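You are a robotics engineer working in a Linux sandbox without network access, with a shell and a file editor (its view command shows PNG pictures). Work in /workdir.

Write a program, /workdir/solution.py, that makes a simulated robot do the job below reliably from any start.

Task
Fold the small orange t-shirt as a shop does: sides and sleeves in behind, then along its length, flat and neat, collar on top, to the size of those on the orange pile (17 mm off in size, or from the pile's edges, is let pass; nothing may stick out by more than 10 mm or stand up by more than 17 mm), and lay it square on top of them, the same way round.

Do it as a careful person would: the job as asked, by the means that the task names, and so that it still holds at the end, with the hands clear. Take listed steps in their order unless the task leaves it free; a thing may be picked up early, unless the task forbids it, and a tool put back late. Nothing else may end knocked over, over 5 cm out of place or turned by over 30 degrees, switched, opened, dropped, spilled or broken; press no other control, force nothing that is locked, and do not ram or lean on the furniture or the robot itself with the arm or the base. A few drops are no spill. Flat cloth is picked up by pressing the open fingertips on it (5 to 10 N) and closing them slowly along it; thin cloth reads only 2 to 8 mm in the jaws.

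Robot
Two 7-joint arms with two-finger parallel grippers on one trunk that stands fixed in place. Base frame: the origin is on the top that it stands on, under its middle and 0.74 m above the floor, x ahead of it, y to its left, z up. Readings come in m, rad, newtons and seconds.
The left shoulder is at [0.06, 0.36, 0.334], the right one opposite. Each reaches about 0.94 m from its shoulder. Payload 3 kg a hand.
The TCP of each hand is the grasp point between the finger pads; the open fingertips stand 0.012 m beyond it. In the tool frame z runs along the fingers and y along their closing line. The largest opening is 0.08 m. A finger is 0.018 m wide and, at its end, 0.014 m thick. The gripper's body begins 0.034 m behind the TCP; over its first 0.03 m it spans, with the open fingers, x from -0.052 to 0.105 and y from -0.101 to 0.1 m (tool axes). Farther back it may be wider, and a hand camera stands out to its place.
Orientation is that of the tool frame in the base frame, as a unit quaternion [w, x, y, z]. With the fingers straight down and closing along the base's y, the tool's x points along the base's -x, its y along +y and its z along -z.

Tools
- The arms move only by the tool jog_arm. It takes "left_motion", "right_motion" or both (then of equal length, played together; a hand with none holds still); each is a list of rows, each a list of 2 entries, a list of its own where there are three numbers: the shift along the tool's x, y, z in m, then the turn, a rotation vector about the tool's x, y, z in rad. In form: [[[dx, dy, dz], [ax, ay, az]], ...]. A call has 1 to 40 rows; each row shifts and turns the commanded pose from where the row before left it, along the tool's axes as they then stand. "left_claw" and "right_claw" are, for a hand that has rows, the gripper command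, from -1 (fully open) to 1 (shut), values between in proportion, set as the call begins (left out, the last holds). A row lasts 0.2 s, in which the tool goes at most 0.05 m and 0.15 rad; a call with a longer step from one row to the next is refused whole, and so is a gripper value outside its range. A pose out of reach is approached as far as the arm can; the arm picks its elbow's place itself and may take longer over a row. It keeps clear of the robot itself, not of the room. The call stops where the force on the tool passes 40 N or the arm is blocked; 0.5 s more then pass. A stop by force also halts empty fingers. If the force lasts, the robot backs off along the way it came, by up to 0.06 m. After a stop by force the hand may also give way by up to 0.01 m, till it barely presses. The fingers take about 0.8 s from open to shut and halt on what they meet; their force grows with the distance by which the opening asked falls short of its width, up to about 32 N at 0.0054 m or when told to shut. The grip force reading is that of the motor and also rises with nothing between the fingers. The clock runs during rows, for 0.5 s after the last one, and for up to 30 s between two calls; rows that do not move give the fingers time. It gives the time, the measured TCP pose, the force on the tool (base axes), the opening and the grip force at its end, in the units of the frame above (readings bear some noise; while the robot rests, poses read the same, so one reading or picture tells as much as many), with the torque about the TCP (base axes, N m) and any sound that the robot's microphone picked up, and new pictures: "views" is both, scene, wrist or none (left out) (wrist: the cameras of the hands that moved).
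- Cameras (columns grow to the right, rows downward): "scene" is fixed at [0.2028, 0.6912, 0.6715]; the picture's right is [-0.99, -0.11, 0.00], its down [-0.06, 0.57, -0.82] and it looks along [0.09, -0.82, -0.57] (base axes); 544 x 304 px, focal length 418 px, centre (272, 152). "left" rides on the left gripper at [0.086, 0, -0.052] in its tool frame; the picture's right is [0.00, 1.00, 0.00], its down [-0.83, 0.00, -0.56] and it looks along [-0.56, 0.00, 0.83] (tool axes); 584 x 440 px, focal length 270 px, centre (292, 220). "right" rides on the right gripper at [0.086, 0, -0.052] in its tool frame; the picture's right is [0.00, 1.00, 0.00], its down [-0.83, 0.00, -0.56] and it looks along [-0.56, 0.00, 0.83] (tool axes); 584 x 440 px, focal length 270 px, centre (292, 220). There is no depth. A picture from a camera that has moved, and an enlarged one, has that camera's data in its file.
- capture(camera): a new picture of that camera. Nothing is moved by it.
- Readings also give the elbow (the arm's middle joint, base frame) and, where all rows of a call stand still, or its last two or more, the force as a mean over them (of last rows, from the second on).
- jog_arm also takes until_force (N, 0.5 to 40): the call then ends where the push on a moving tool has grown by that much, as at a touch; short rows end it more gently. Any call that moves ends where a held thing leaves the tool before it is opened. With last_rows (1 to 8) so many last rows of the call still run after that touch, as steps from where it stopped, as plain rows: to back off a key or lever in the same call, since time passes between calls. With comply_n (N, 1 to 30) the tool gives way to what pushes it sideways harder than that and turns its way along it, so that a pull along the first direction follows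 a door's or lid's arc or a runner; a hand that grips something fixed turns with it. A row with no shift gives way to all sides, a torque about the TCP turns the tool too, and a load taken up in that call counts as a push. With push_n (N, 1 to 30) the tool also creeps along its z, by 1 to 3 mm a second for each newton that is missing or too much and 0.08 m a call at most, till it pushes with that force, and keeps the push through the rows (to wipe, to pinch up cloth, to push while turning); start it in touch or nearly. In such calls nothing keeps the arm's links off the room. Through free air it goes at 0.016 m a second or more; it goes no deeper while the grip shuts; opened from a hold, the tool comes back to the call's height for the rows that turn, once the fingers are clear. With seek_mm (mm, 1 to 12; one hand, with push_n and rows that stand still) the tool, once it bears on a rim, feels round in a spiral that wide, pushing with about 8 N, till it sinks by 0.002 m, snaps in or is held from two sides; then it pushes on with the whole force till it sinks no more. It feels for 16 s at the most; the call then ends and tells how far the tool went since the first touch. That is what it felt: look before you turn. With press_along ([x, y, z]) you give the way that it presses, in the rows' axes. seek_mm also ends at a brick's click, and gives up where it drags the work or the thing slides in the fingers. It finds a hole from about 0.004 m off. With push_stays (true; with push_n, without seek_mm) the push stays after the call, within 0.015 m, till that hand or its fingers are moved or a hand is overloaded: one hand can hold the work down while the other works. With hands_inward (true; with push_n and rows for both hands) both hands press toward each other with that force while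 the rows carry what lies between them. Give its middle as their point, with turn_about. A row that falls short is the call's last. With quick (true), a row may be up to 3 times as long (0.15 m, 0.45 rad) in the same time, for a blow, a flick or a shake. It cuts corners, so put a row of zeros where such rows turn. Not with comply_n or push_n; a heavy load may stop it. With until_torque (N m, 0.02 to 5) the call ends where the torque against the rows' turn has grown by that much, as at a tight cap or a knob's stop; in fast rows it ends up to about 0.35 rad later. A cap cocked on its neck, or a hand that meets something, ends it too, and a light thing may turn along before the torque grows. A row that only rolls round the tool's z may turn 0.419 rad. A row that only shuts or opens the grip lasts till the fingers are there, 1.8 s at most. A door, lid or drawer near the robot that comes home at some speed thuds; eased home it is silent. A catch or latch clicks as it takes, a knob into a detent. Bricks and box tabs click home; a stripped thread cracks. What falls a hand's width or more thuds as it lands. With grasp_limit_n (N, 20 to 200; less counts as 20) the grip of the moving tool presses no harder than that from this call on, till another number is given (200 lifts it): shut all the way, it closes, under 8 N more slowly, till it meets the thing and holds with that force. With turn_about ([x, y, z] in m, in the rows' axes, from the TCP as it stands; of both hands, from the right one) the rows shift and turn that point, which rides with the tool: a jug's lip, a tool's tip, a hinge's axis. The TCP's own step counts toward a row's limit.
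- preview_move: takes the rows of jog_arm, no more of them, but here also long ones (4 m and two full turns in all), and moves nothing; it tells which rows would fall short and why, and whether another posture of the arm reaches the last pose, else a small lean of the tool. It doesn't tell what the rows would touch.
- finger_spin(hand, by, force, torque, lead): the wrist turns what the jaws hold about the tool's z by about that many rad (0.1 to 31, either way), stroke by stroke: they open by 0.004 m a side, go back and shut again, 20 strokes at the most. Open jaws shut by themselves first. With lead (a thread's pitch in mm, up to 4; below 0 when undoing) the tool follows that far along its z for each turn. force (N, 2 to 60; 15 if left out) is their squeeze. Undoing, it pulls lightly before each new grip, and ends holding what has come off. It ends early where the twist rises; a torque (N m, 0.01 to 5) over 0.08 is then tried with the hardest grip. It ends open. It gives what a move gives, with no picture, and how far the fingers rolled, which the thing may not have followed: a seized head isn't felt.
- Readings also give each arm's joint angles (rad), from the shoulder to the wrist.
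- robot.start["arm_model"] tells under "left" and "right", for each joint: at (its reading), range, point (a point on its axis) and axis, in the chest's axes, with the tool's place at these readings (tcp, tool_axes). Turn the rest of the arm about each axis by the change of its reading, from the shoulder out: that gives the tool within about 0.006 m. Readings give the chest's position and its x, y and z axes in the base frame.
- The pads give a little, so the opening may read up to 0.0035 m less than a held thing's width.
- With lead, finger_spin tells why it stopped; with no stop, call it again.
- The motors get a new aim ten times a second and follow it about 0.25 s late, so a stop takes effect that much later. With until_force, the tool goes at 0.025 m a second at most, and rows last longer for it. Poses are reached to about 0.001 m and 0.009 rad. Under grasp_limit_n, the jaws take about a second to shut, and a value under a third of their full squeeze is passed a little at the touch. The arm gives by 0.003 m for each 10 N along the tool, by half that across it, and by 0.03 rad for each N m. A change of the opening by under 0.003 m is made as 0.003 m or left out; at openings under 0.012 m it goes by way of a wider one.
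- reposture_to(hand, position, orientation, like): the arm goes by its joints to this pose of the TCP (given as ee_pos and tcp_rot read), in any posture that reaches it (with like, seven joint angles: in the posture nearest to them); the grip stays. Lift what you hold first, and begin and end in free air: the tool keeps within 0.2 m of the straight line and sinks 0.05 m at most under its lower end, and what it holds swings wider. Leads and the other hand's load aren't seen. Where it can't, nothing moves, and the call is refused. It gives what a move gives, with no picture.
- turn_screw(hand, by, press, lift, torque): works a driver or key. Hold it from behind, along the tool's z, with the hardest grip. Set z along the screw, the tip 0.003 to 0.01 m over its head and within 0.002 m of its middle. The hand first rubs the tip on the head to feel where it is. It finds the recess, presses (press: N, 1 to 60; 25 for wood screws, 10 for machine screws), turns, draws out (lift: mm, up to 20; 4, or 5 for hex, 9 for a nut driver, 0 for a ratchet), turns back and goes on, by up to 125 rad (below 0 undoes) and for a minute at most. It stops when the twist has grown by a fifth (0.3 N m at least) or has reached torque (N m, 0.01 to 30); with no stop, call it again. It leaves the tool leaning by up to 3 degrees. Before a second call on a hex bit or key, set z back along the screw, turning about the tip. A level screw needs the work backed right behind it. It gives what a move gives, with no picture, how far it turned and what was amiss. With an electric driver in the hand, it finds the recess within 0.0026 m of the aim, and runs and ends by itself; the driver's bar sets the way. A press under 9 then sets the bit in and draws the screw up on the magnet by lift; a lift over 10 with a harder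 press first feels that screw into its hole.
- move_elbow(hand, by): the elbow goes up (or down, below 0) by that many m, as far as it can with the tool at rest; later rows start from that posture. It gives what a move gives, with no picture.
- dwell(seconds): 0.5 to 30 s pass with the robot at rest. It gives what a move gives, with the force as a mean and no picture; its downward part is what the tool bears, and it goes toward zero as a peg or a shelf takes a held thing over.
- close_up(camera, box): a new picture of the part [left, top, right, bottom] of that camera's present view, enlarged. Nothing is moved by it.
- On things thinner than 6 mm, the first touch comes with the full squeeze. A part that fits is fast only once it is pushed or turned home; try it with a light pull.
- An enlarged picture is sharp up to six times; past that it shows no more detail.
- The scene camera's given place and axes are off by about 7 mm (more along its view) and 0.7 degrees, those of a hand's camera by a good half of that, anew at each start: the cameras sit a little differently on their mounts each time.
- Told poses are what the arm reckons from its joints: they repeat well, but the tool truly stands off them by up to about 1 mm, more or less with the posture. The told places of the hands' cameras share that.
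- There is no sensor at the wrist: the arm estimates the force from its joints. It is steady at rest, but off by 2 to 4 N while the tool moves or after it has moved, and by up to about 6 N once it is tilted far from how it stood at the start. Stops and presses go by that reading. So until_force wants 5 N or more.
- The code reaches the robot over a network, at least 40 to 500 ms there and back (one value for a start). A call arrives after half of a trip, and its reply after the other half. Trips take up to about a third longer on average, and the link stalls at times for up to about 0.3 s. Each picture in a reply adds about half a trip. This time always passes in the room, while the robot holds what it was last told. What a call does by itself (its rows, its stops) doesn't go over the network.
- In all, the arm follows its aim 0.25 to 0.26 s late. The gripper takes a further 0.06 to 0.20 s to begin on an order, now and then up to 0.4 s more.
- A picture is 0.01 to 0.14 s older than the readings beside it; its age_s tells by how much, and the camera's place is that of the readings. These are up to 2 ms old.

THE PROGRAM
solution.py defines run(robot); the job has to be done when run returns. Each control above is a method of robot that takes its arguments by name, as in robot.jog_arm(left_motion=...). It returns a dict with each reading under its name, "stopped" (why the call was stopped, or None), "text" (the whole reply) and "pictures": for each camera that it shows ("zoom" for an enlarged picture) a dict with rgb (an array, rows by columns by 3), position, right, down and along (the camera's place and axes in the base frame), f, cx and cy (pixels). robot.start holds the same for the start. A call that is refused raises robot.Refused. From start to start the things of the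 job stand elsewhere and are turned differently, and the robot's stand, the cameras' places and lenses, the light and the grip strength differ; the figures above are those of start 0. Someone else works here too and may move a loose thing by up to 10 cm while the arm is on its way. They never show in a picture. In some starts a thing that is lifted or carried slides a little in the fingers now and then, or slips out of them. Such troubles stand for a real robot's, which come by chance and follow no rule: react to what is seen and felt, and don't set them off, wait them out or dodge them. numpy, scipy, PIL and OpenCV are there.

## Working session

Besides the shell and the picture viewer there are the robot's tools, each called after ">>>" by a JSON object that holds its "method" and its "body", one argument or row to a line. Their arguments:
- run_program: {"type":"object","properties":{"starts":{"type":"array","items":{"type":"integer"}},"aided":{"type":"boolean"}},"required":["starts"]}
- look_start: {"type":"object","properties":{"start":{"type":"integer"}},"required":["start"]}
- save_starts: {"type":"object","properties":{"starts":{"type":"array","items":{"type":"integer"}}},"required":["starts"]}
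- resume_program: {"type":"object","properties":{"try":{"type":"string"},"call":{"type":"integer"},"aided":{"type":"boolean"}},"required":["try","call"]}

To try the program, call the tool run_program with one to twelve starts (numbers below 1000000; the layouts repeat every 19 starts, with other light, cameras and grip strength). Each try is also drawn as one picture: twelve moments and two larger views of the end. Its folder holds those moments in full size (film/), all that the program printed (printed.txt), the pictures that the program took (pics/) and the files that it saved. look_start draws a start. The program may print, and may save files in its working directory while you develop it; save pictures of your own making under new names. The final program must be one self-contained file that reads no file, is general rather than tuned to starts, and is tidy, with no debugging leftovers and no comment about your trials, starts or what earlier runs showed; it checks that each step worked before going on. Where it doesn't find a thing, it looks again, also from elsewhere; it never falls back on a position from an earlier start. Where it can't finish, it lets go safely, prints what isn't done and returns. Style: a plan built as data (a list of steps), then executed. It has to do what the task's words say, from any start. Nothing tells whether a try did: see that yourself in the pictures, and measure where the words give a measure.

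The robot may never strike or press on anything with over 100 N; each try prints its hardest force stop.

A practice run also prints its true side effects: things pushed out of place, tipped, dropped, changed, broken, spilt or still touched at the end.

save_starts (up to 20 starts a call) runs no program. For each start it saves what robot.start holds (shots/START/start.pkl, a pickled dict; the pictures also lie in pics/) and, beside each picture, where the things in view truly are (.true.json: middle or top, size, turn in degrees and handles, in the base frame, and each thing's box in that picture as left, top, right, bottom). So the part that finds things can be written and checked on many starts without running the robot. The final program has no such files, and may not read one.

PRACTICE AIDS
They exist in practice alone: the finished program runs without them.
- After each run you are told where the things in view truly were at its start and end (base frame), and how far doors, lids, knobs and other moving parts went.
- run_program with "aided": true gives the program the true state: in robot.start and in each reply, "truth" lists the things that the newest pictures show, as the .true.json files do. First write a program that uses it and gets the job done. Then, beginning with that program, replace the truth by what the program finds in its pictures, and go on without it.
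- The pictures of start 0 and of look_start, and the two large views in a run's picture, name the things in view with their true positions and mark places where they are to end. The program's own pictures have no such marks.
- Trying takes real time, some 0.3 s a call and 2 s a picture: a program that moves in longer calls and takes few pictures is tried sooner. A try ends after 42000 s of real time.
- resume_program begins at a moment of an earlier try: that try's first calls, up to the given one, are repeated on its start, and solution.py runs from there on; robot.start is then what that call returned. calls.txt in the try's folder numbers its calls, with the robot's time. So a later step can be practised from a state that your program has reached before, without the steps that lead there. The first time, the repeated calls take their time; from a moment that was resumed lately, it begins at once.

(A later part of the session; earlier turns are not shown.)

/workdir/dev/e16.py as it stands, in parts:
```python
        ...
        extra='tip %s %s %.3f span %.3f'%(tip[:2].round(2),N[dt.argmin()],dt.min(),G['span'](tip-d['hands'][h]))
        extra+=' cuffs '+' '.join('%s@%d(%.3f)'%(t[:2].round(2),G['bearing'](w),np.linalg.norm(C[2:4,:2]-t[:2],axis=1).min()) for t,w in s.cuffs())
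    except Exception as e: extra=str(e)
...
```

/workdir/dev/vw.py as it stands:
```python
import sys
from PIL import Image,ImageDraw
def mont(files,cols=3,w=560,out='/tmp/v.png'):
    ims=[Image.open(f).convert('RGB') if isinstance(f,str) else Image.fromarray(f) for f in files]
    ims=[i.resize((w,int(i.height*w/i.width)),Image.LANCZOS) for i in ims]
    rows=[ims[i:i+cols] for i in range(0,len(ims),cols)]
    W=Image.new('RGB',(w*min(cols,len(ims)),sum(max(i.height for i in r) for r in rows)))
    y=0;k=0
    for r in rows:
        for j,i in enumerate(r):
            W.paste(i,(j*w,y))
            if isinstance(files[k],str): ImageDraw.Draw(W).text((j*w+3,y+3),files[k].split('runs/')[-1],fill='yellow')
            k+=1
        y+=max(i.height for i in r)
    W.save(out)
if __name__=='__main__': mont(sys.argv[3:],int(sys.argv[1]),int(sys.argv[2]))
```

View /tmp/v.png

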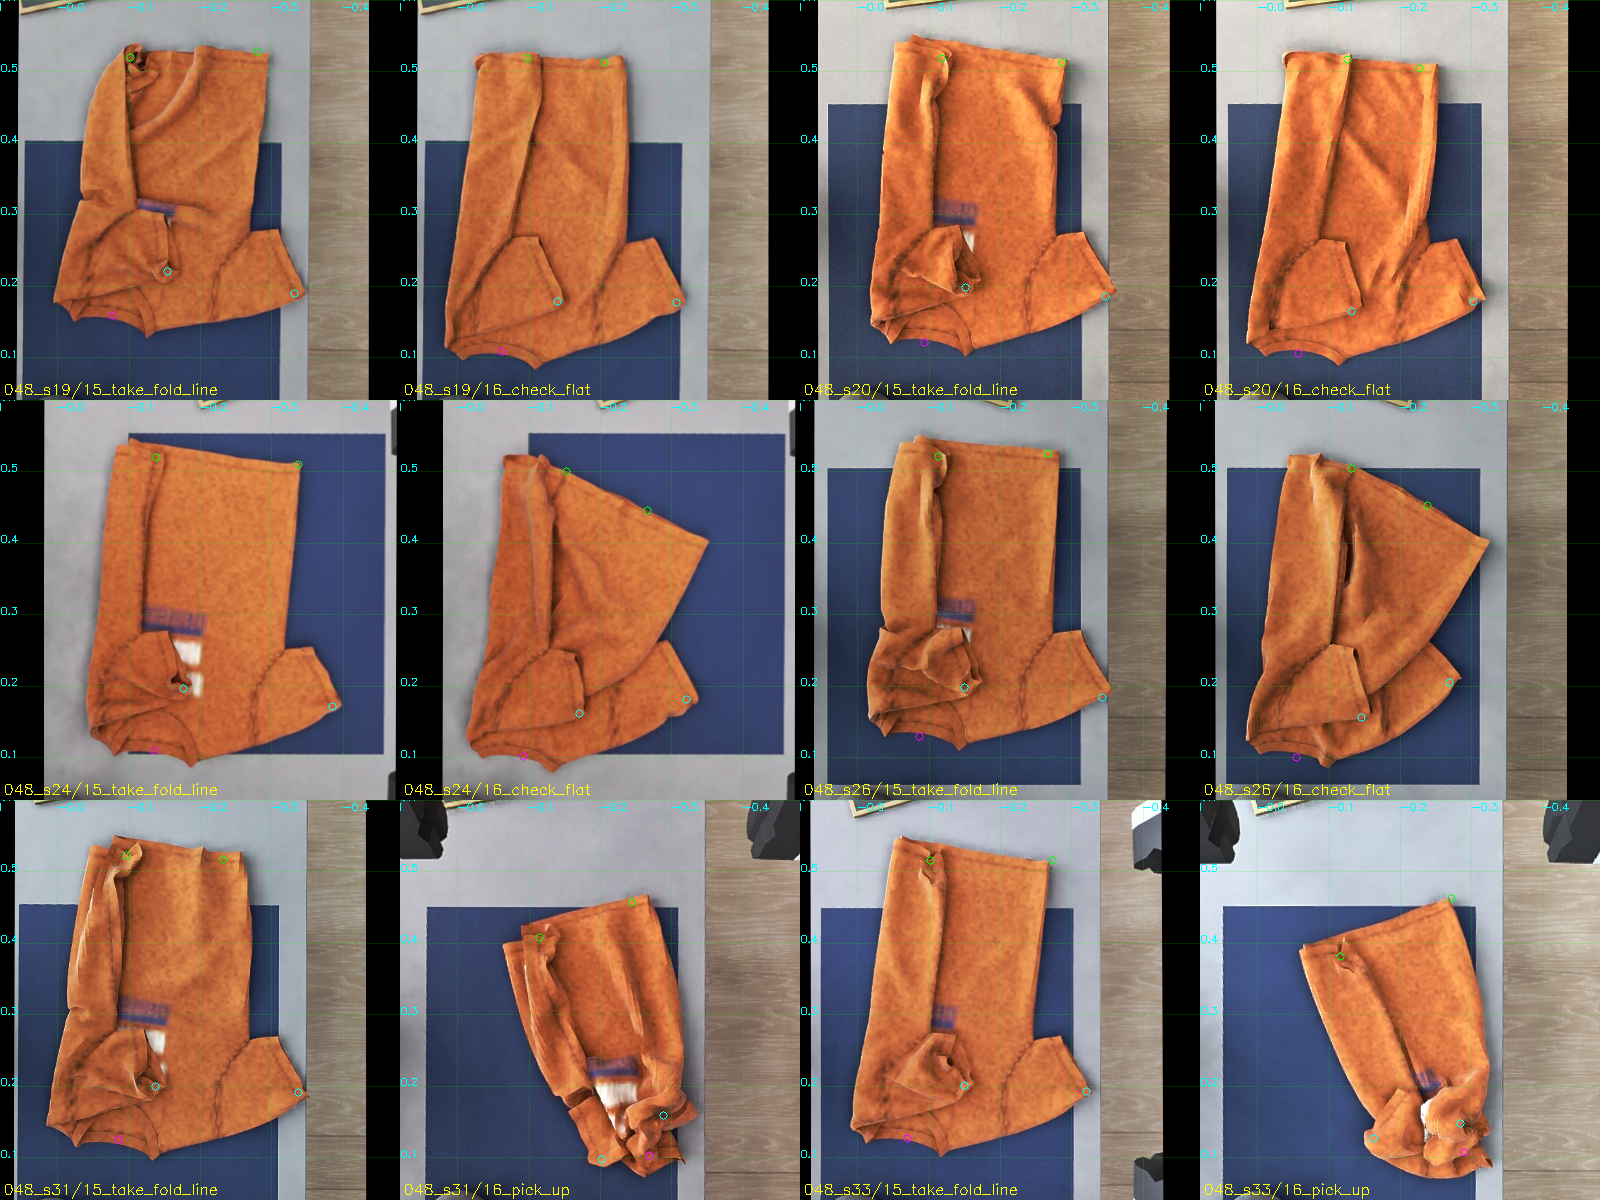

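```bash
cd /workdir && for f in runs/0[2-4]*/log.txt; do awk -v f=${f:5:12} '/^STEP/{s=$2} s=="take_free_side" && /pinch|touch|PRINT/{print f,$0}' $f; done | sed -e 's/array//g; s/  */ /g; s/\[ /[/g; s/ \]/]/g' | cut -c1-190 | tail -40; tail -4 runs/048_start32/poses.txt | cut -c1-170; grep -h "pinch {'r'" runs/048_start*/log.txt -m1 | sed -e 's/array//g; s/  */ /g'
```

```text
031_start3/l PRINT Laying the shirt anew: its length is off, the fold is crooked, the hem's corner is tucked in
031_start3/l pinch {'l': (([0.43 , -0.303, 0.]), -8), 'r': (([0.174, -0.352, 0.]), -8)}
031_start3/l touch 124 ('l', ([0.43 , -0.304, 0.016]), 0.0024, [-0.1, 0.2, 5.2]) ('r', ([0.175, -0.351, 0.016]), 0.0021, [-1.6, 0.7, 5.6]) gap 0.259
031_start3/l PRINT Laying the shirt anew: it lies face up, the fold is crooked
031_start3/l pinch {'l': (([0.416, -0.312, 0.]), -5), 'r': (([0.127, -0.329, 0.]), -5)}
031_start3/l touch 138 ('l', ([0.416, -0.313, 0.015]), 0.0024, [-1.0, 0.8, 5.3]) ('r', ([0.127, -0.329, 0.015]), 0.0024, [0.4, 0.9, 1.4]) gap 0.289
031_start3/l PRINT Laying the shirt anew: the fold is crooked, the hem's corner is tucked in
031_start3/l pinch {'l': (([0.413, -0.311, 0.]), -8), 'r': (([0.127, -0.309, 0.]), -8)}
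031_start3/l touch 152 ('l', ([0.414, -0.311, 0.015]), 0.0024, [-1.5, 1.6, 5.4]) ('r', ([0.128, -0.309, 0.015]), 0.0024, [0.4, 1.1, 4.1]) gap 0.286
031_start3/l PRINT Laying the shirt anew: it lies face up, its length is off, the fold is crooked, the sleeve is not spread
031_start3/l pinch {'l': (([0.418, -0.307, 0.]), -7), 'r': (([0.13 , -0.335, 0.]), -7)}
031_start3/l touch 166 ('l', ([0.418, -0.307, 0.015]), 0.0032, [-0.8, 1.4, 5.8]) ('r', ([0.13 , -0.335, 0.016]), 0.0032, [-3.2, 0.3, 5.9]) gap 0.289
031_start3/l PRINT Laying the shirt anew: the fold is crooked, the hem's corner is tucked in
031_start3/l pinch {'l': (([0.419, -0.296, 0.]), -11), 'r': (([0.13 , -0.307, 0.]), -11)}
031_start3/l touch 180 ('l', ([0.419, -0.297, 0.015]), 0.0024, [-0.2, 3.2, 5.2]) ('r', ([0.13 , -0.307, 0.015]), 0.0024, [-1.7, 0.4, 5.9]) gap 0.289
031_start3/l PRINT Laying the shirt anew: its length is off
031_start5/l pinch {'l': (([0.324, -0.333, 0.]), -8), 'r': (([0.133, -0.263, 0.]), -8)}
031_start5/l touch 136 ('l', ([0.324, -0.334, 0.015]), 0.003, [0.0, 0.6, 5.5]) ('r', ([0.134, -0.262, 0.017]), 0.0022, [0.8, 0.1, 5.6]) gap 0.203
031_start5/l PRINT Laying the shirt anew: its length is off, the fold is crooked, the hem's corner is tucked in, the sleeve is not spread
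031_start5/l PRINT Could not take the other side: the shirt has not opened out.
035_start0/l pinch {'l': (([0.482, -0.277, 0.]), -9, 'z0.0168'), 'r': (([0.175, -0.323, 0.]), -9, 'z0.0167')}
035_start0/l touch 109 ('l', ([0.482, -0.278, 0.016]), 0.0022, [-3.3, -0.4, 6.1]) ('r', ([0.176, -0.324, 0.015]), 0.0015, [0.4, 2.3, 3.6]) gap 0.310
036_start0/l pinch {'l': (([0.482, -0.277, 0.]), -9, 'z0.0151'), 'r': (([0.175, -0.323, 0.]), -9, 'z0.0160')}
036_start0/l touch 109 ('l', ([0.483, -0.277, 0.015]), 0.0025, [-1.9, -1.4, 5.2]) ('r', ([0.175, -0.324, 0.015]), 0.0022, [-0.1, 2.2, 4.1]) gap 0.311
038_start0/l pinch {'l': (([0.482, -0.277, 0.]), -9, 'z0.0150'), 'r': (([0.175, -0.323, 0.]), -9, 'z0.0159')}
038_start0/l touch 109 ('l', ([0.483, -0.277, 0.015]), 0.0025, [0.4, 1.1, 5.8]) ('r', ([0.176, -0.323, 0.015]), 0.0022, [0.4, 1.9, 3.5]) gap 0.310
044_start0/l pinch {'l': (([0.482, -0.277, 0.]), -9, 'z0.0159'), 'r': (([0.175, -0.323, 0.]), -9, 'z0.0153')}
044_start0/l touch 109 ('l', ([0.482, -0.277, 0.015]), 0.0025, [-1.5, -1.3, 5.6]) ('r', ([0.176, -0.324, 0.015]), 0.002, [-0.3, 2.1, 5.9]) gap 0.310
045_start4/l pinch {'l': (([0.464, -0.296, 0.]), -11, 'z0.0146'), 'r': (([0.174, -0.31 , 0.]), -11, 'z0.0164')}
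045_start4/l touch 168 ('l', ([0.463, -0.296, 0.015]), 0.003, [1.5, 0.1, 5.3]) ('r', ([0.175, -0.311, 0.016]), 0.0025, [0.8, 0.1, 4.4]) gap 0.289
047_start2/l pinch {'l': (([0.487, -0.302, 0.]), -11, 'z0.0147'), 'r': (([0.171, -0.323, 0.]), -11, 'z0.0143')}
047_start2/l touch 79 ('l', ([0.487, -0.302, 0.015]), 0.0025, [-0.1, -0.4, 5.6]) ('r', ([0.171, -0.323, 0.015]), 0.0028, [2.1, -3.2, 2.7]) gap 0.316
047_start3/l pinch {'l': (([0.463, -0.298, 0.]), -12, 'z0.0147'), 'r': (([0.171, -0.319, 0.]), -12, 'z0.0148')}
047_start3/l touch 89 ('l', ([0.464, -0.299, 0.014]), 0.0028, [-2.2, 0.4, 5.3]) ('r', ([0.172, -0.32 , 0.015]), 0.0032, [-1.6, -1.5, 13.6]) gap 0.292
047_start7/l pinch {'l': (([0.485, -0.256, 0.]), -11, 'z0.0171'), 'r': (([0.18, -0.28, 0.]), -11, 'z0.0156')}
047_start7/l touch 89 ('l', ([0.485, -0.256, 0.017]), 0.0019, [0.1, 0.9, 5.4]) ('r', ([0.18 , -0.28 , 0.015]), 0.0029, [0.2, 0.1, 3.0]) gap 0.306
047_start9/l pinch {'l': (([0.484, -0.296, 0.]), -11, 'z0.0153'), 'r': (([0.186, -0.326, 0.]), -11, 'z0.0150')}
047_start9/l touch 89 ('l', ([0.483, -0.296, 0.015]), 0.0025, [1.1, -0.4, 4.7]) ('r', ([0.186, -0.325, 0.015]), 0.003, [0.1, -0.6, 4.7]) gap 0.299
048_start32/ pinch {'l': (([0.484, -0.285, 0.]), -8, 'z0.0152'), 'r': (([0.189, -0.325, 0.]), -8, 'z0.0182')}
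048_start32/ touch 98 ('l', ([0.484, -0.285, 0.015]), 0.0023, [-1.3, -0.4, 6.0]) ('r', ([0.189, -0.325, 0.016]), 0.0023, [0.8, -0.7, 5.5]) gap 0.298
131 fetch_board reposture_to L [ 0.87  -0.286  0.155] [-0.08  0.87 -0.01  1.2   0.11  1.07  0.66] w 0.08 F [-0.2 -1.8  1.6] R [ 0.03 -0.6   0.3 ] [-0.11 -0.45  0.    2.62
132 fetch_board jog_arm L [ 0.87  -0.286  0.076] [-0.09  0.96  0.    1.26  0.13  0.87  0.63] w 0.08 F [-1.2 -1.3  1.6] R [ 0.03 -0.6   0.3 ] [-0.11 -0.45  0.    2.62  0. 
133 fetch_board jog_arm L [ 0.869 -0.286  0.015] [-0.09  1.09  0.    1.2   0.13  0.81  0.62] w 0.08 F [-1.7 -1.5  1.3] R [ 0.03 -0.6   0.3 ] [-0.11 -0.45  0.    2.62  0. 
134 fetch_board jog_arm L [ 0.838 -0.286  0.016] [-0.06  0.98  0.01  1.42  0.13  0.66  0.62] w 0.0799 F [ 0.8 -0.1 -0.8] R [ 0.03 -0.6   0.3 ] [-0.11 -0.45  0.    2.62  0
 pinch {'r': (([ 0.088, -0.175, 0. ]), 71, 'z0.0187')}
 pinch {'r': (([ 0.101, -0.208, 0. ]), 80, 'z0.0185')}
 pinch {'r': (([ 0.225, -0.243, 0. ]), -78, 'z0.0183')}
 pinch {'r': (([ 0.259, -0.339, 0. ]), -70, 'z0.0184')}
 pinch {'r': (([ 0.202, -0.289, 0. ]), 68, 'z0.0193')}
 pinch {'r': (([ 0.221, -0.184, 0. ]), 99, 'z0.0189')}
 pinch {'r': (([ 0.152, -0.195, 0. ]), 64, 'z0.0182')}
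 pinch {'r': (([ 0.107, -0.218, 0. ]), 96, 'z0.0183')}
 pinch {'r': (([ 0.174, -0.236, 0. ]), 72, 'z0.0189')}
 pinch {'r': (([ 0.172, -0.108, 0. ]), 78, 'z0.0186')}
 pinch {'r': (([ 0.098, -0.255, 0. ]), 91, 'z0.0196')}
 pinch {'r': (([ 0.09 , -0.192, 0. ]), 75, 'z0.0184')}
```

```bash
cd /workdir && sed -i 's/for t,w in s.cuffs()/for t,w,_ in s.cuffs()/' dev/e16.py && python3 dev/e16.py 048_start2 048_start3 | grep hem_corner | cut -c1-150
```

```text
048_s20/13_hem_corner r cufB 0.017 tip [ 0.44 -0.15] hemB 0.006 span 0.372 cuffs 
048_s20/22_hem_corner r hemA 0.040 tip [ 0.4  -0.14] neck 0.079 span 0.308 cuffs 
048_s20/27_hem_corner r neck 0.113 tip [ 0.39 -0.18] hemA 0.012 span 0.303 cuffs 
048_s20/30_hem_corner r neck 0.111 tip [ 0.37 -0.15] hemA 0.009 span 0.301 cuffs 
048_s20/35_hem_corner r hemA 0.014 tip [ 0.41 -0.2 ] cufA 0.014 span 0.335 cuffs [ 0.42 -0.2 ]@-2(0.019)
048_s20/40_hem_corner r cufA 0.010 tip [ 0.39 -0.16] hemA 0.005 span 0.327 cuffs 
048_s21/13_hem_corner r cufB 0.017 tip [ 0.4  -0.14] hemB 0.011 span 0.361 cuffs [ 0.4  -0.14]@43(0.139)
048_s21/18_hem_corner r hemB 0.014 tip [ 0.39 -0.12] cufB 0.009 span 0.365 cuffs [ 0.39 -0.11]@54(0.014)
048_s21/23_hem_corner r cufB 0.006 tip [ 0.35 -0.13] hemB 0.024 span 0.335 cuffs 
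048_s21/26_hem_corner r cufB 0.007 tip [ 0.36 -0.12] hemB 0.009 span 0.346 cuffs 
048_s21/31_hem_corner r hemB 0.011 tip [ 0.41 -0.13] cufB 0.009 span 0.363 cuffs [ 0.4  -0.13]@66(0.014)
048_s21/36_hem_corner r cufB 0.003 tip [ 0.39 -0.15] hemB 0.006 span 0.353 cuffs 
048_s21/48_hem_corner r cufA 0.012 tip [ 0.41 -0.15] hemA 0.010 span 0.367 cuffs 
048_s22/13_hem_corner r cufB 0.018 tip [ 0.42 -0.15] hemB 0.002 span 0.376 cuffs 
048_s22/22_hem_corner r hemA 0.085 tip [ 0.4  -0.19] neck 0.009 span 0.324 cuffs 
048_s22/28_hem_corner r cufB 0.020 tip [ 0.39 -0.14] hemB 0.030 span 0.350 cuffs 
048_s22/37_hem_corner r hemA 0.078 tip [ 0.42 -0.14] neck 0.003 span 0.350 cuffs 
048_s24/13_hem_corner r cufB 0.018 tip [ 0.42 -0.16] hemB 0.005 span 0.374 cuffs 
048_s24/25_hem_corner r hemA 0.020 tip [ 0.42 -0.18] neck 0.017 span 0.324 cuffs 
048_s24/30_hem_corner r neck 0.062 tip [ 0.39 -0.2 ] hemB 0.006 span 0.314 cuffs 
048_s24/33_hem_corner r neck 0.062 tip [ 0.39 -0.16] hemB 0.017 span 0.339 cuffs 
048_s24/39_hem_corner r hemA 0.148 tip [ 0.37 -0.18] neck 0.019 span 0.304 cuffs 
048_s24/42_hem_corner r hemB 0.155 tip [ 0.37 -0.19] neck 0.021 span 0.299 cuffs 
048_s26/13_hem_corner r cufB 0.017 tip [ 0.43 -0.14] hemB 0.005 span 0.371 cuffs 
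048_s26/21_hem_corner r hemA 0.082 tip [ 0.42 -0.18] neck 0.005 span 0.322 cuffs 
048_s26/29_hem_corner r neck 0.012 tip [ 0.37 -0.17] hemA 0.060 span 0.294 cuffs 
048_s26/32_hem_corner r neck 0.012 tip [ 0.38 -0.18] hemA 0.084 span 0.299 cuffs 
048_s26/37_hem_corner r hemA 0.081 tip [ 0.42 -0.19] neck 0.003 span 0.329 cuffs 
048_s26/43_hem_corner r neck 0.105 tip [ 0.36 -0.16] hemB 0.033 span 0.287 cuffs 
048_s26/46_hem_corner r neck 0.108 tip [ 0.36 -0.19] hemA 0.078 span 0.270 cuffs 
048_s26/51_hem_corner r hemB 0.097 tip [ 0.35 -0.27] cufB 0.059 span 0.241 cuffs 
048_s28/13_hem_corner r cufB 0.020 tip [ 0.37 -0.14] hemB 0.014 span 0.341 cuffs 
048_s28/25_hem_corner r hemA 0.017 tip [ 0.42 -0.16] cufA 0.005 span 0.373 cuffs 
048_s28/32_hem_corner r cufA 0.069 tip [ 0.41 -0.15] cufB 0.013 span 0.322 cuffs [ 0.41 -0.15]@28(0.014)
048_s28/37_hem_corner r cufB 0.012 tip [ 0.38 -0.18] hemB 0.005 span 0.328 cuffs 
048_s31/13_hem_corner r cufB 0.017 tip [ 0.43 -0.17] hemB 0.016 span 0.358 cuffs 
048_s31/20_hem_corner r hemB 0.092 tip [ 0.4  -0.17] neck 0.012 span 0.315 cuffs 
048_s31/23_hem_corner r hemB 0.094 tip [ 0.39 -0.14] neck 0.004 span 0.330 cuffs 
048_s31/29_hem_corner r neck 0.085 tip [ 0.44 -0.17] hemB 0.069 span 0.331 cuffs 
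048_s31/34_hem_corner r hemB 0.086 tip [ 0.41 -0.17] neck 0.009 span 0.317 cuffs 
048_s31/39_hem_corner r neck 0.008 tip [ 0.4  -0.16] hemA 0.071 span 0.315 cuffs 
048_s31/42_hem_corner r neck 0.009 tip [ 0.38 -0.14] hemB 0.061 span 0.311 cuffs 
048_s31/47_hem_corner r hemB 0.087 tip [ 0.43 -0.18] neck 0.009 span 0.331 cuffs 
048_s32/13_hem_corner r cufB 0.017 tip [ 0.43 -0.17] hemB 0.007 span 0.373 cuffs 
048_s33/13_hem_corner r cufB 0.016 tip [ 0.42 -0.14] hemB 0.013 span 0.356 cuffs 
048_s33/20_hem_corner r hemB 0.062 tip [ 0.39 -0.18] cufB 0.038 span 0.282 cuffs 
048_s33/25_hem_corner r cufB 0.035 tip [ 0.37 -0.09] hemB 0.018 span 0.334 cuffs 
048_s36/16_hem_corner r cufA 0.140 tip [ 0.42 -0.2 ] hemA 0.003 span 0.295 cuffs 
048_s36/21_hem_corner r hemA 0.014 tip [ 0.38 -0.2 ] cufA 0.002 span 0.316 cuffs [ 0.38 -0.21]@-5(0.013)
048_s36/26_hem_corner r cufA 0.021 tip [ 0.39 -0.16] hemA 0.004 span 0.344 cuffs 
048_s36/33_hem_corner r cufA 0.017 tip [ 0.4  -0.18] cufB 0.037 span 0.337 cuffs 
048_s36/40_hem_corner r cufB 0.027 tip [ 0.41 -0.17] hemB 0.009 span 0.350 cuffs 
048_s37/13_hem_corner r cufB 0.020 tip [ 0.38 -0.15] hemB 0.006 span 0.344 cuffs 
048_s37/16_hem_corner r cufB 0.019 tip [ 0.39 -0.15] hemB 0.010 span 0.351 cuffs 
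048_s37/28_hem_corner r hemA 0.064 tip [ 0.39 -0.2 ] cufA 0.029 span 0.285 cuffs 
048_s37/33_hem_corner r neck 0.081 tip [ 0.42 -0.18] hemB 0.011 span 0.340 cuffs 
048_s37/38_hem_corner r hemB 0.007 tip [ 0.43 -0.18] cufB 0.008 span 0.367 cuffs 
```

```bash
cd /workdir && f=(); for s in 22 24 26 31; do l=($(ls runs/048_start$s/*pick_up.pkl)); for i in 3 5 7 9; do [ -n "${l[$i]}" ] && f+=(${l[$i]}); done; done; f+=(runs/048_start22/23* runs/048_start24/34* runs/048_start26/38* runs/048_start31/24* runs/048_start36/08*); python3 dev/v2.py 5 340 o 0.28 -0.2 0.26 0.004 "${f[@]}"
```

```text
(no output)
```

View /tmp/v.png

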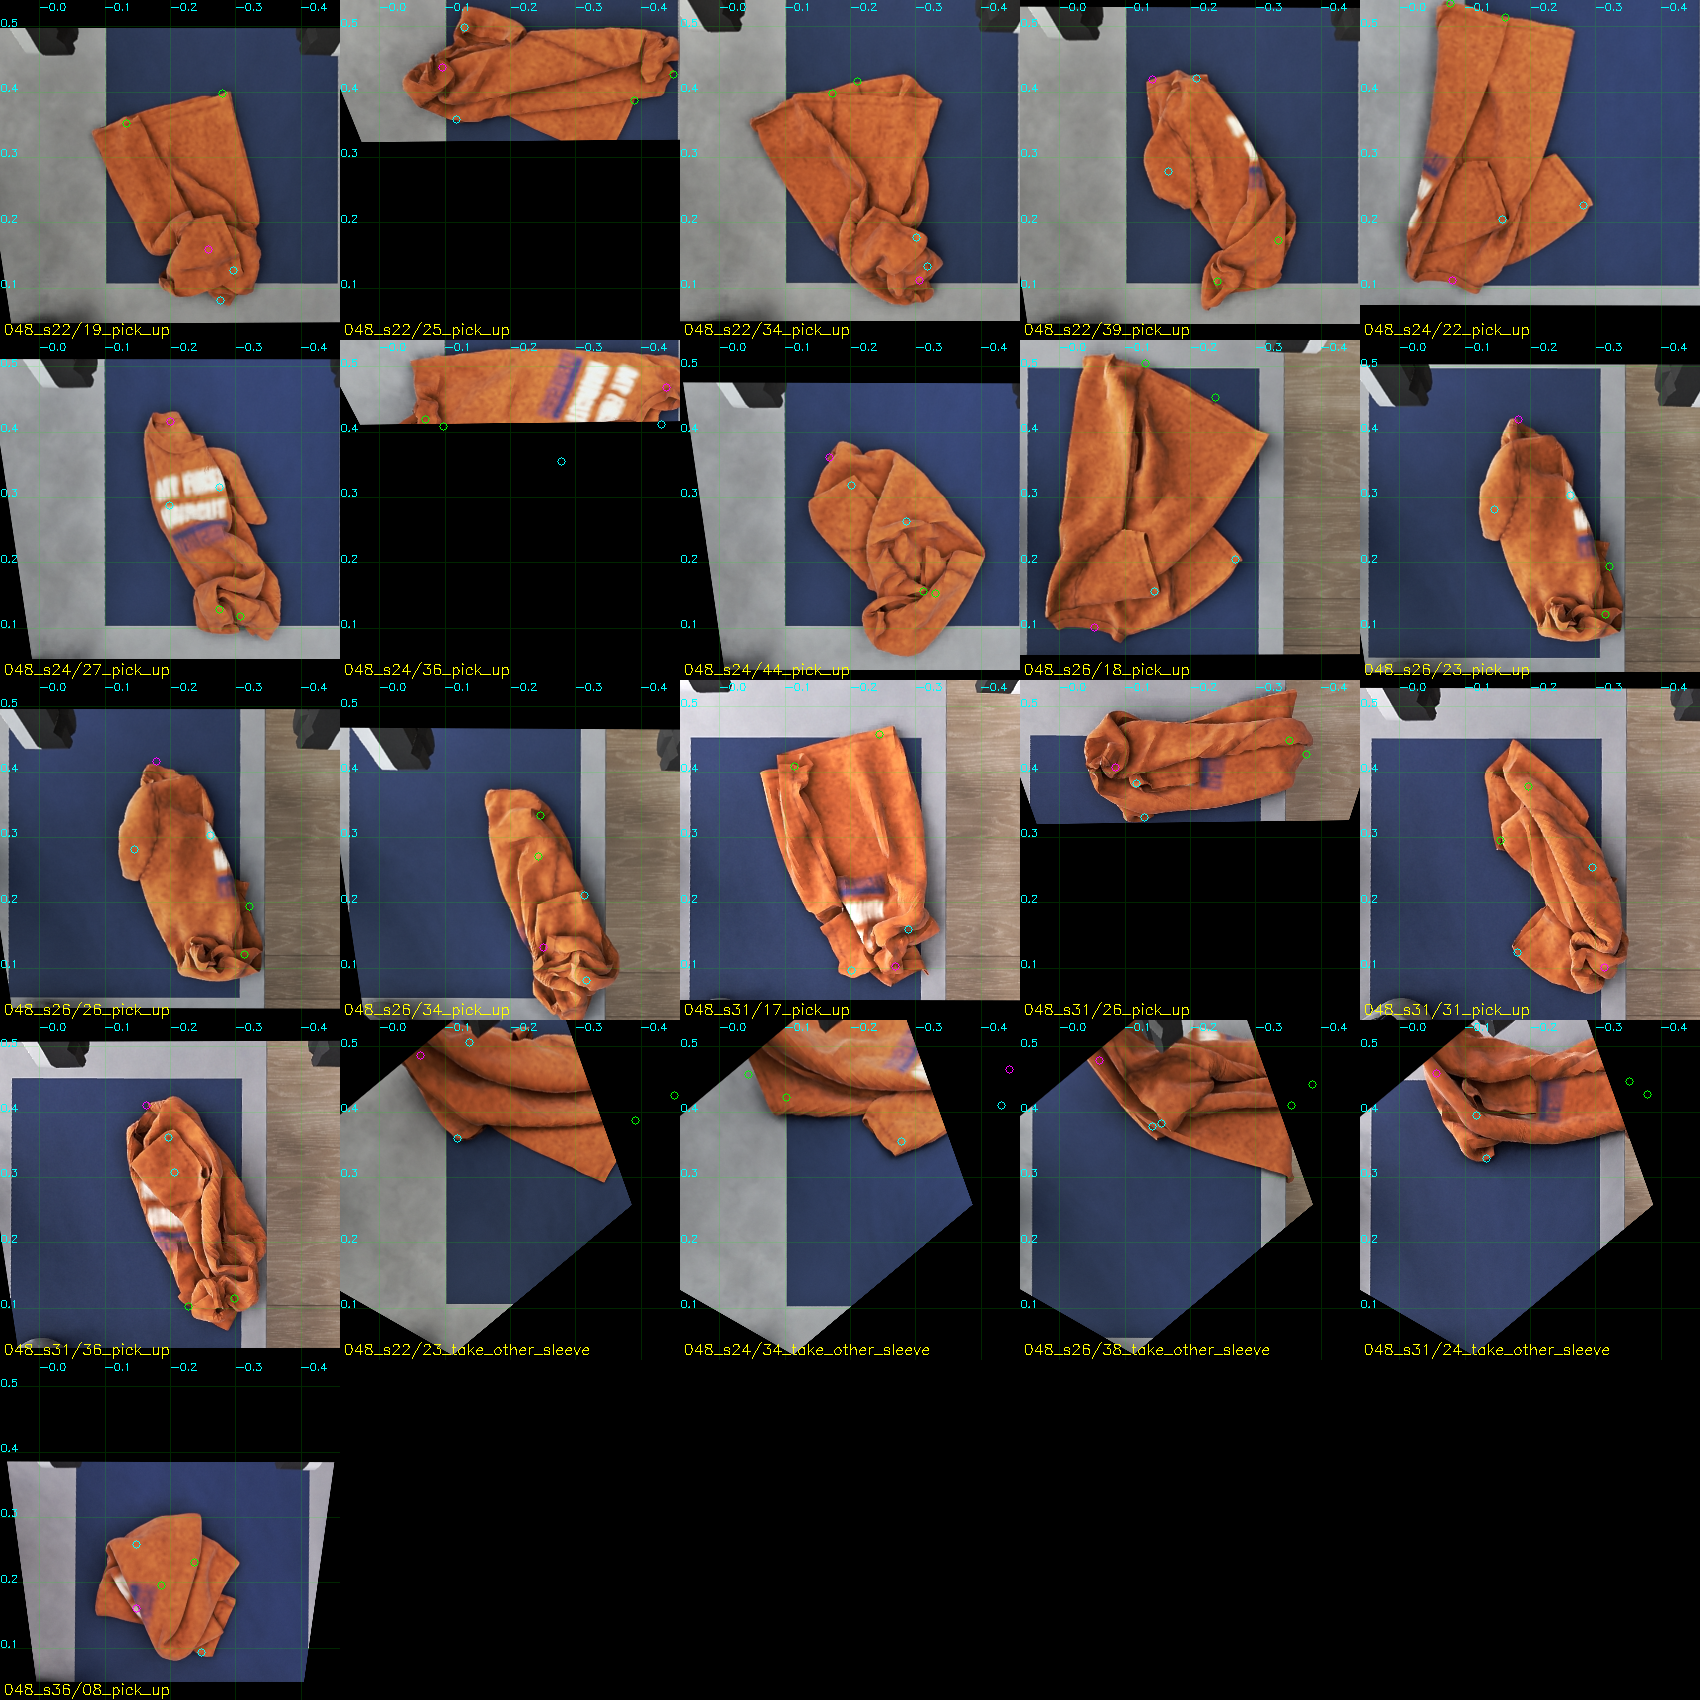

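```bash
cd /workdir && ls runs/048_start36/*pick_up* | head -4; python3 dev/v2.py 4 420 o 0.16 -0.22 0.12 0.004 runs/048_start36/08* runs/048_start36/10* runs/047_start18/08* runs/047_start18/10* runs/048_start19/08* runs/048_start20/08* runs/048_start31/08* runs/048_start37/08*; for r in 048_start36 047_start18 048_start19 048_start31 048_start37; do awk '/STEP pick_up/{c++} c==1' runs/$r/log.txt | grep -m3 "pinch\|touch\|note" | sed -e 's/array//g; s/  */ /g' | cut -c1-200; done; grep pick_up runs/048_start36/poses.txt | head -12 | sed 's/L .* R /R /' | cut -c1-170
```

```text
runs/048_start36/07_pick_up.pkl
runs/048_start36/08_pick_up.pkl
runs/048_start36/10_pick_up.pkl
runs/048_start36/11_pick_up.pkl
 pinch {'r': (([ 0.098, -0.255, 0. ]), 91, 'z0.0196')}
 touch 27 ('r', ([ 0.096, -0.255, 0.018]), 0.0, [1.7, 2.6, 7.7]) gap 0.622
 pinch {'r': (([ 0.114, -0.188, 0. ]), -80, 'z0.0213')}
 touch 33 ('r', ([ 0.113, -0.188, 0.019]), 0.0, [0.1, -2.6, 6.3]) gap 0.573
 pinch {'r': (([ 0.088, -0.175, 0. ]), 71, 'z0.0187')}
 touch 33 ('r', ([ 0.087, -0.174, 0.017]), 0.002, [1.0, 1.5, 8.2]) gap 0.590
 touch 40 ('l', ([ 0.381, -0.137, 0.015]), 0.0799, [-0.1, -0.9, 0.1]) gap 0.272
 pinch {'r': (([ 0.107, -0.218, 0. ]), 96, 'z0.0183')}
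 touch 33 ('r', ([ 0.107, -0.218, 0.017]), 0.0019, [0.2, 1.7, 8.4]) gap 0.593
 touch 40 ('l', ([ 0.411, -0.159, 0.016]), 0.08, [0.1, -0.4, 0.5]) gap 0.288
 pinch {'r': (([ 0.09 , -0.192, 0. ]), 75, 'z0.0184')}
 touch 33 ('r', ([ 0.09 , -0.191, 0.017]), 0.0022, [1.0, -0.5, 9.3]) gap 0.596
 touch 40 ('l', ([ 0.282, -0.203, 0.016]), 0.0799, [-0.3, -0.8, 0.8]) gap 0.153
17 pick_up reposture_to R [ 0.298 -0.2    0.439] [0.87 0.14 0.08 1.57 0.05 1.82 0.17] w 0.0801 F [ 1.5  1.2 -0.9]
18 pick_up close_up R [ 0.298 -0.2    0.439] [0.87 0.14 0.08 1.57 0.05 1.82 0.17] w 0.0801 F [ 1.5  1.2 -0.9]
19 pick_up reposture_to R [ 0.257 -0.199  0.254] [0.86 0.12 0.1  2.08 0.06 1.34 0.16] w 0.0801 F [1.3 1.8 1.9]
20 pick_up close_up R [ 0.257 -0.199  0.254] [0.86 0.12 0.1  2.08 0.06 1.34 0.16] w 0.0801 F [1.3 1.8 1.9]
21 pick_up reposture_to R [ 0.092 -0.256  0.12 ] [ 0.94 -0.2  -0.02  2.95 -0.01  0.49 -1.45] w 0.0801 F [1.7 1.  0.1]
22 pick_up jog_arm R [ 0.098 -0.255  0.07 ] [ 0.94  0.03 -0.01  2.95  0.01  0.21 -1.46] w 0.0364 F [ 1.1 -0.7 -0.1]
23 pick_up jog_arm R [ 0.099 -0.256  0.02 ] [ 0.92  0.27  0.    2.9   0.02  0.02 -1.48] w 0.0361 F [ 0.1 -0.4  4.9]
24 pick_up jog_arm R [ 0.099 -0.256  0.02 ] [ 0.92  0.27  0.    2.9   0.02  0.01 -1.48] w 0.0361 F [0.2 0.  6. ]
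25 pick_up jog_arm R [ 0.096 -0.256  0.02 ] [ 1.    0.27 -0.06  2.92  0.01 -0.   -1.45] w 0.0364 F [1.7 1.4 0.7]
26 pick_up jog_arm R [ 0.096 -0.256  0.019] [ 0.99  0.28 -0.06  2.92  0.01 -0.02 -1.45] w 0.0364 F [0.5 2.2 8.6]
27 pick_up jog_arm R [ 0.096 -0.255  0.018] [ 1.01  0.28 -0.07  2.91  0.01 -0.02 -1.45] w 0.0 F [1.7 2.6 7.7]
28 pick_up jog_arm R [ 0.096 -0.255  0.018] [ 1.01  0.28 -0.07  2.91  0.01 -0.02 -1.45] w 0.0 F [1.6 2.4 7.8]
```

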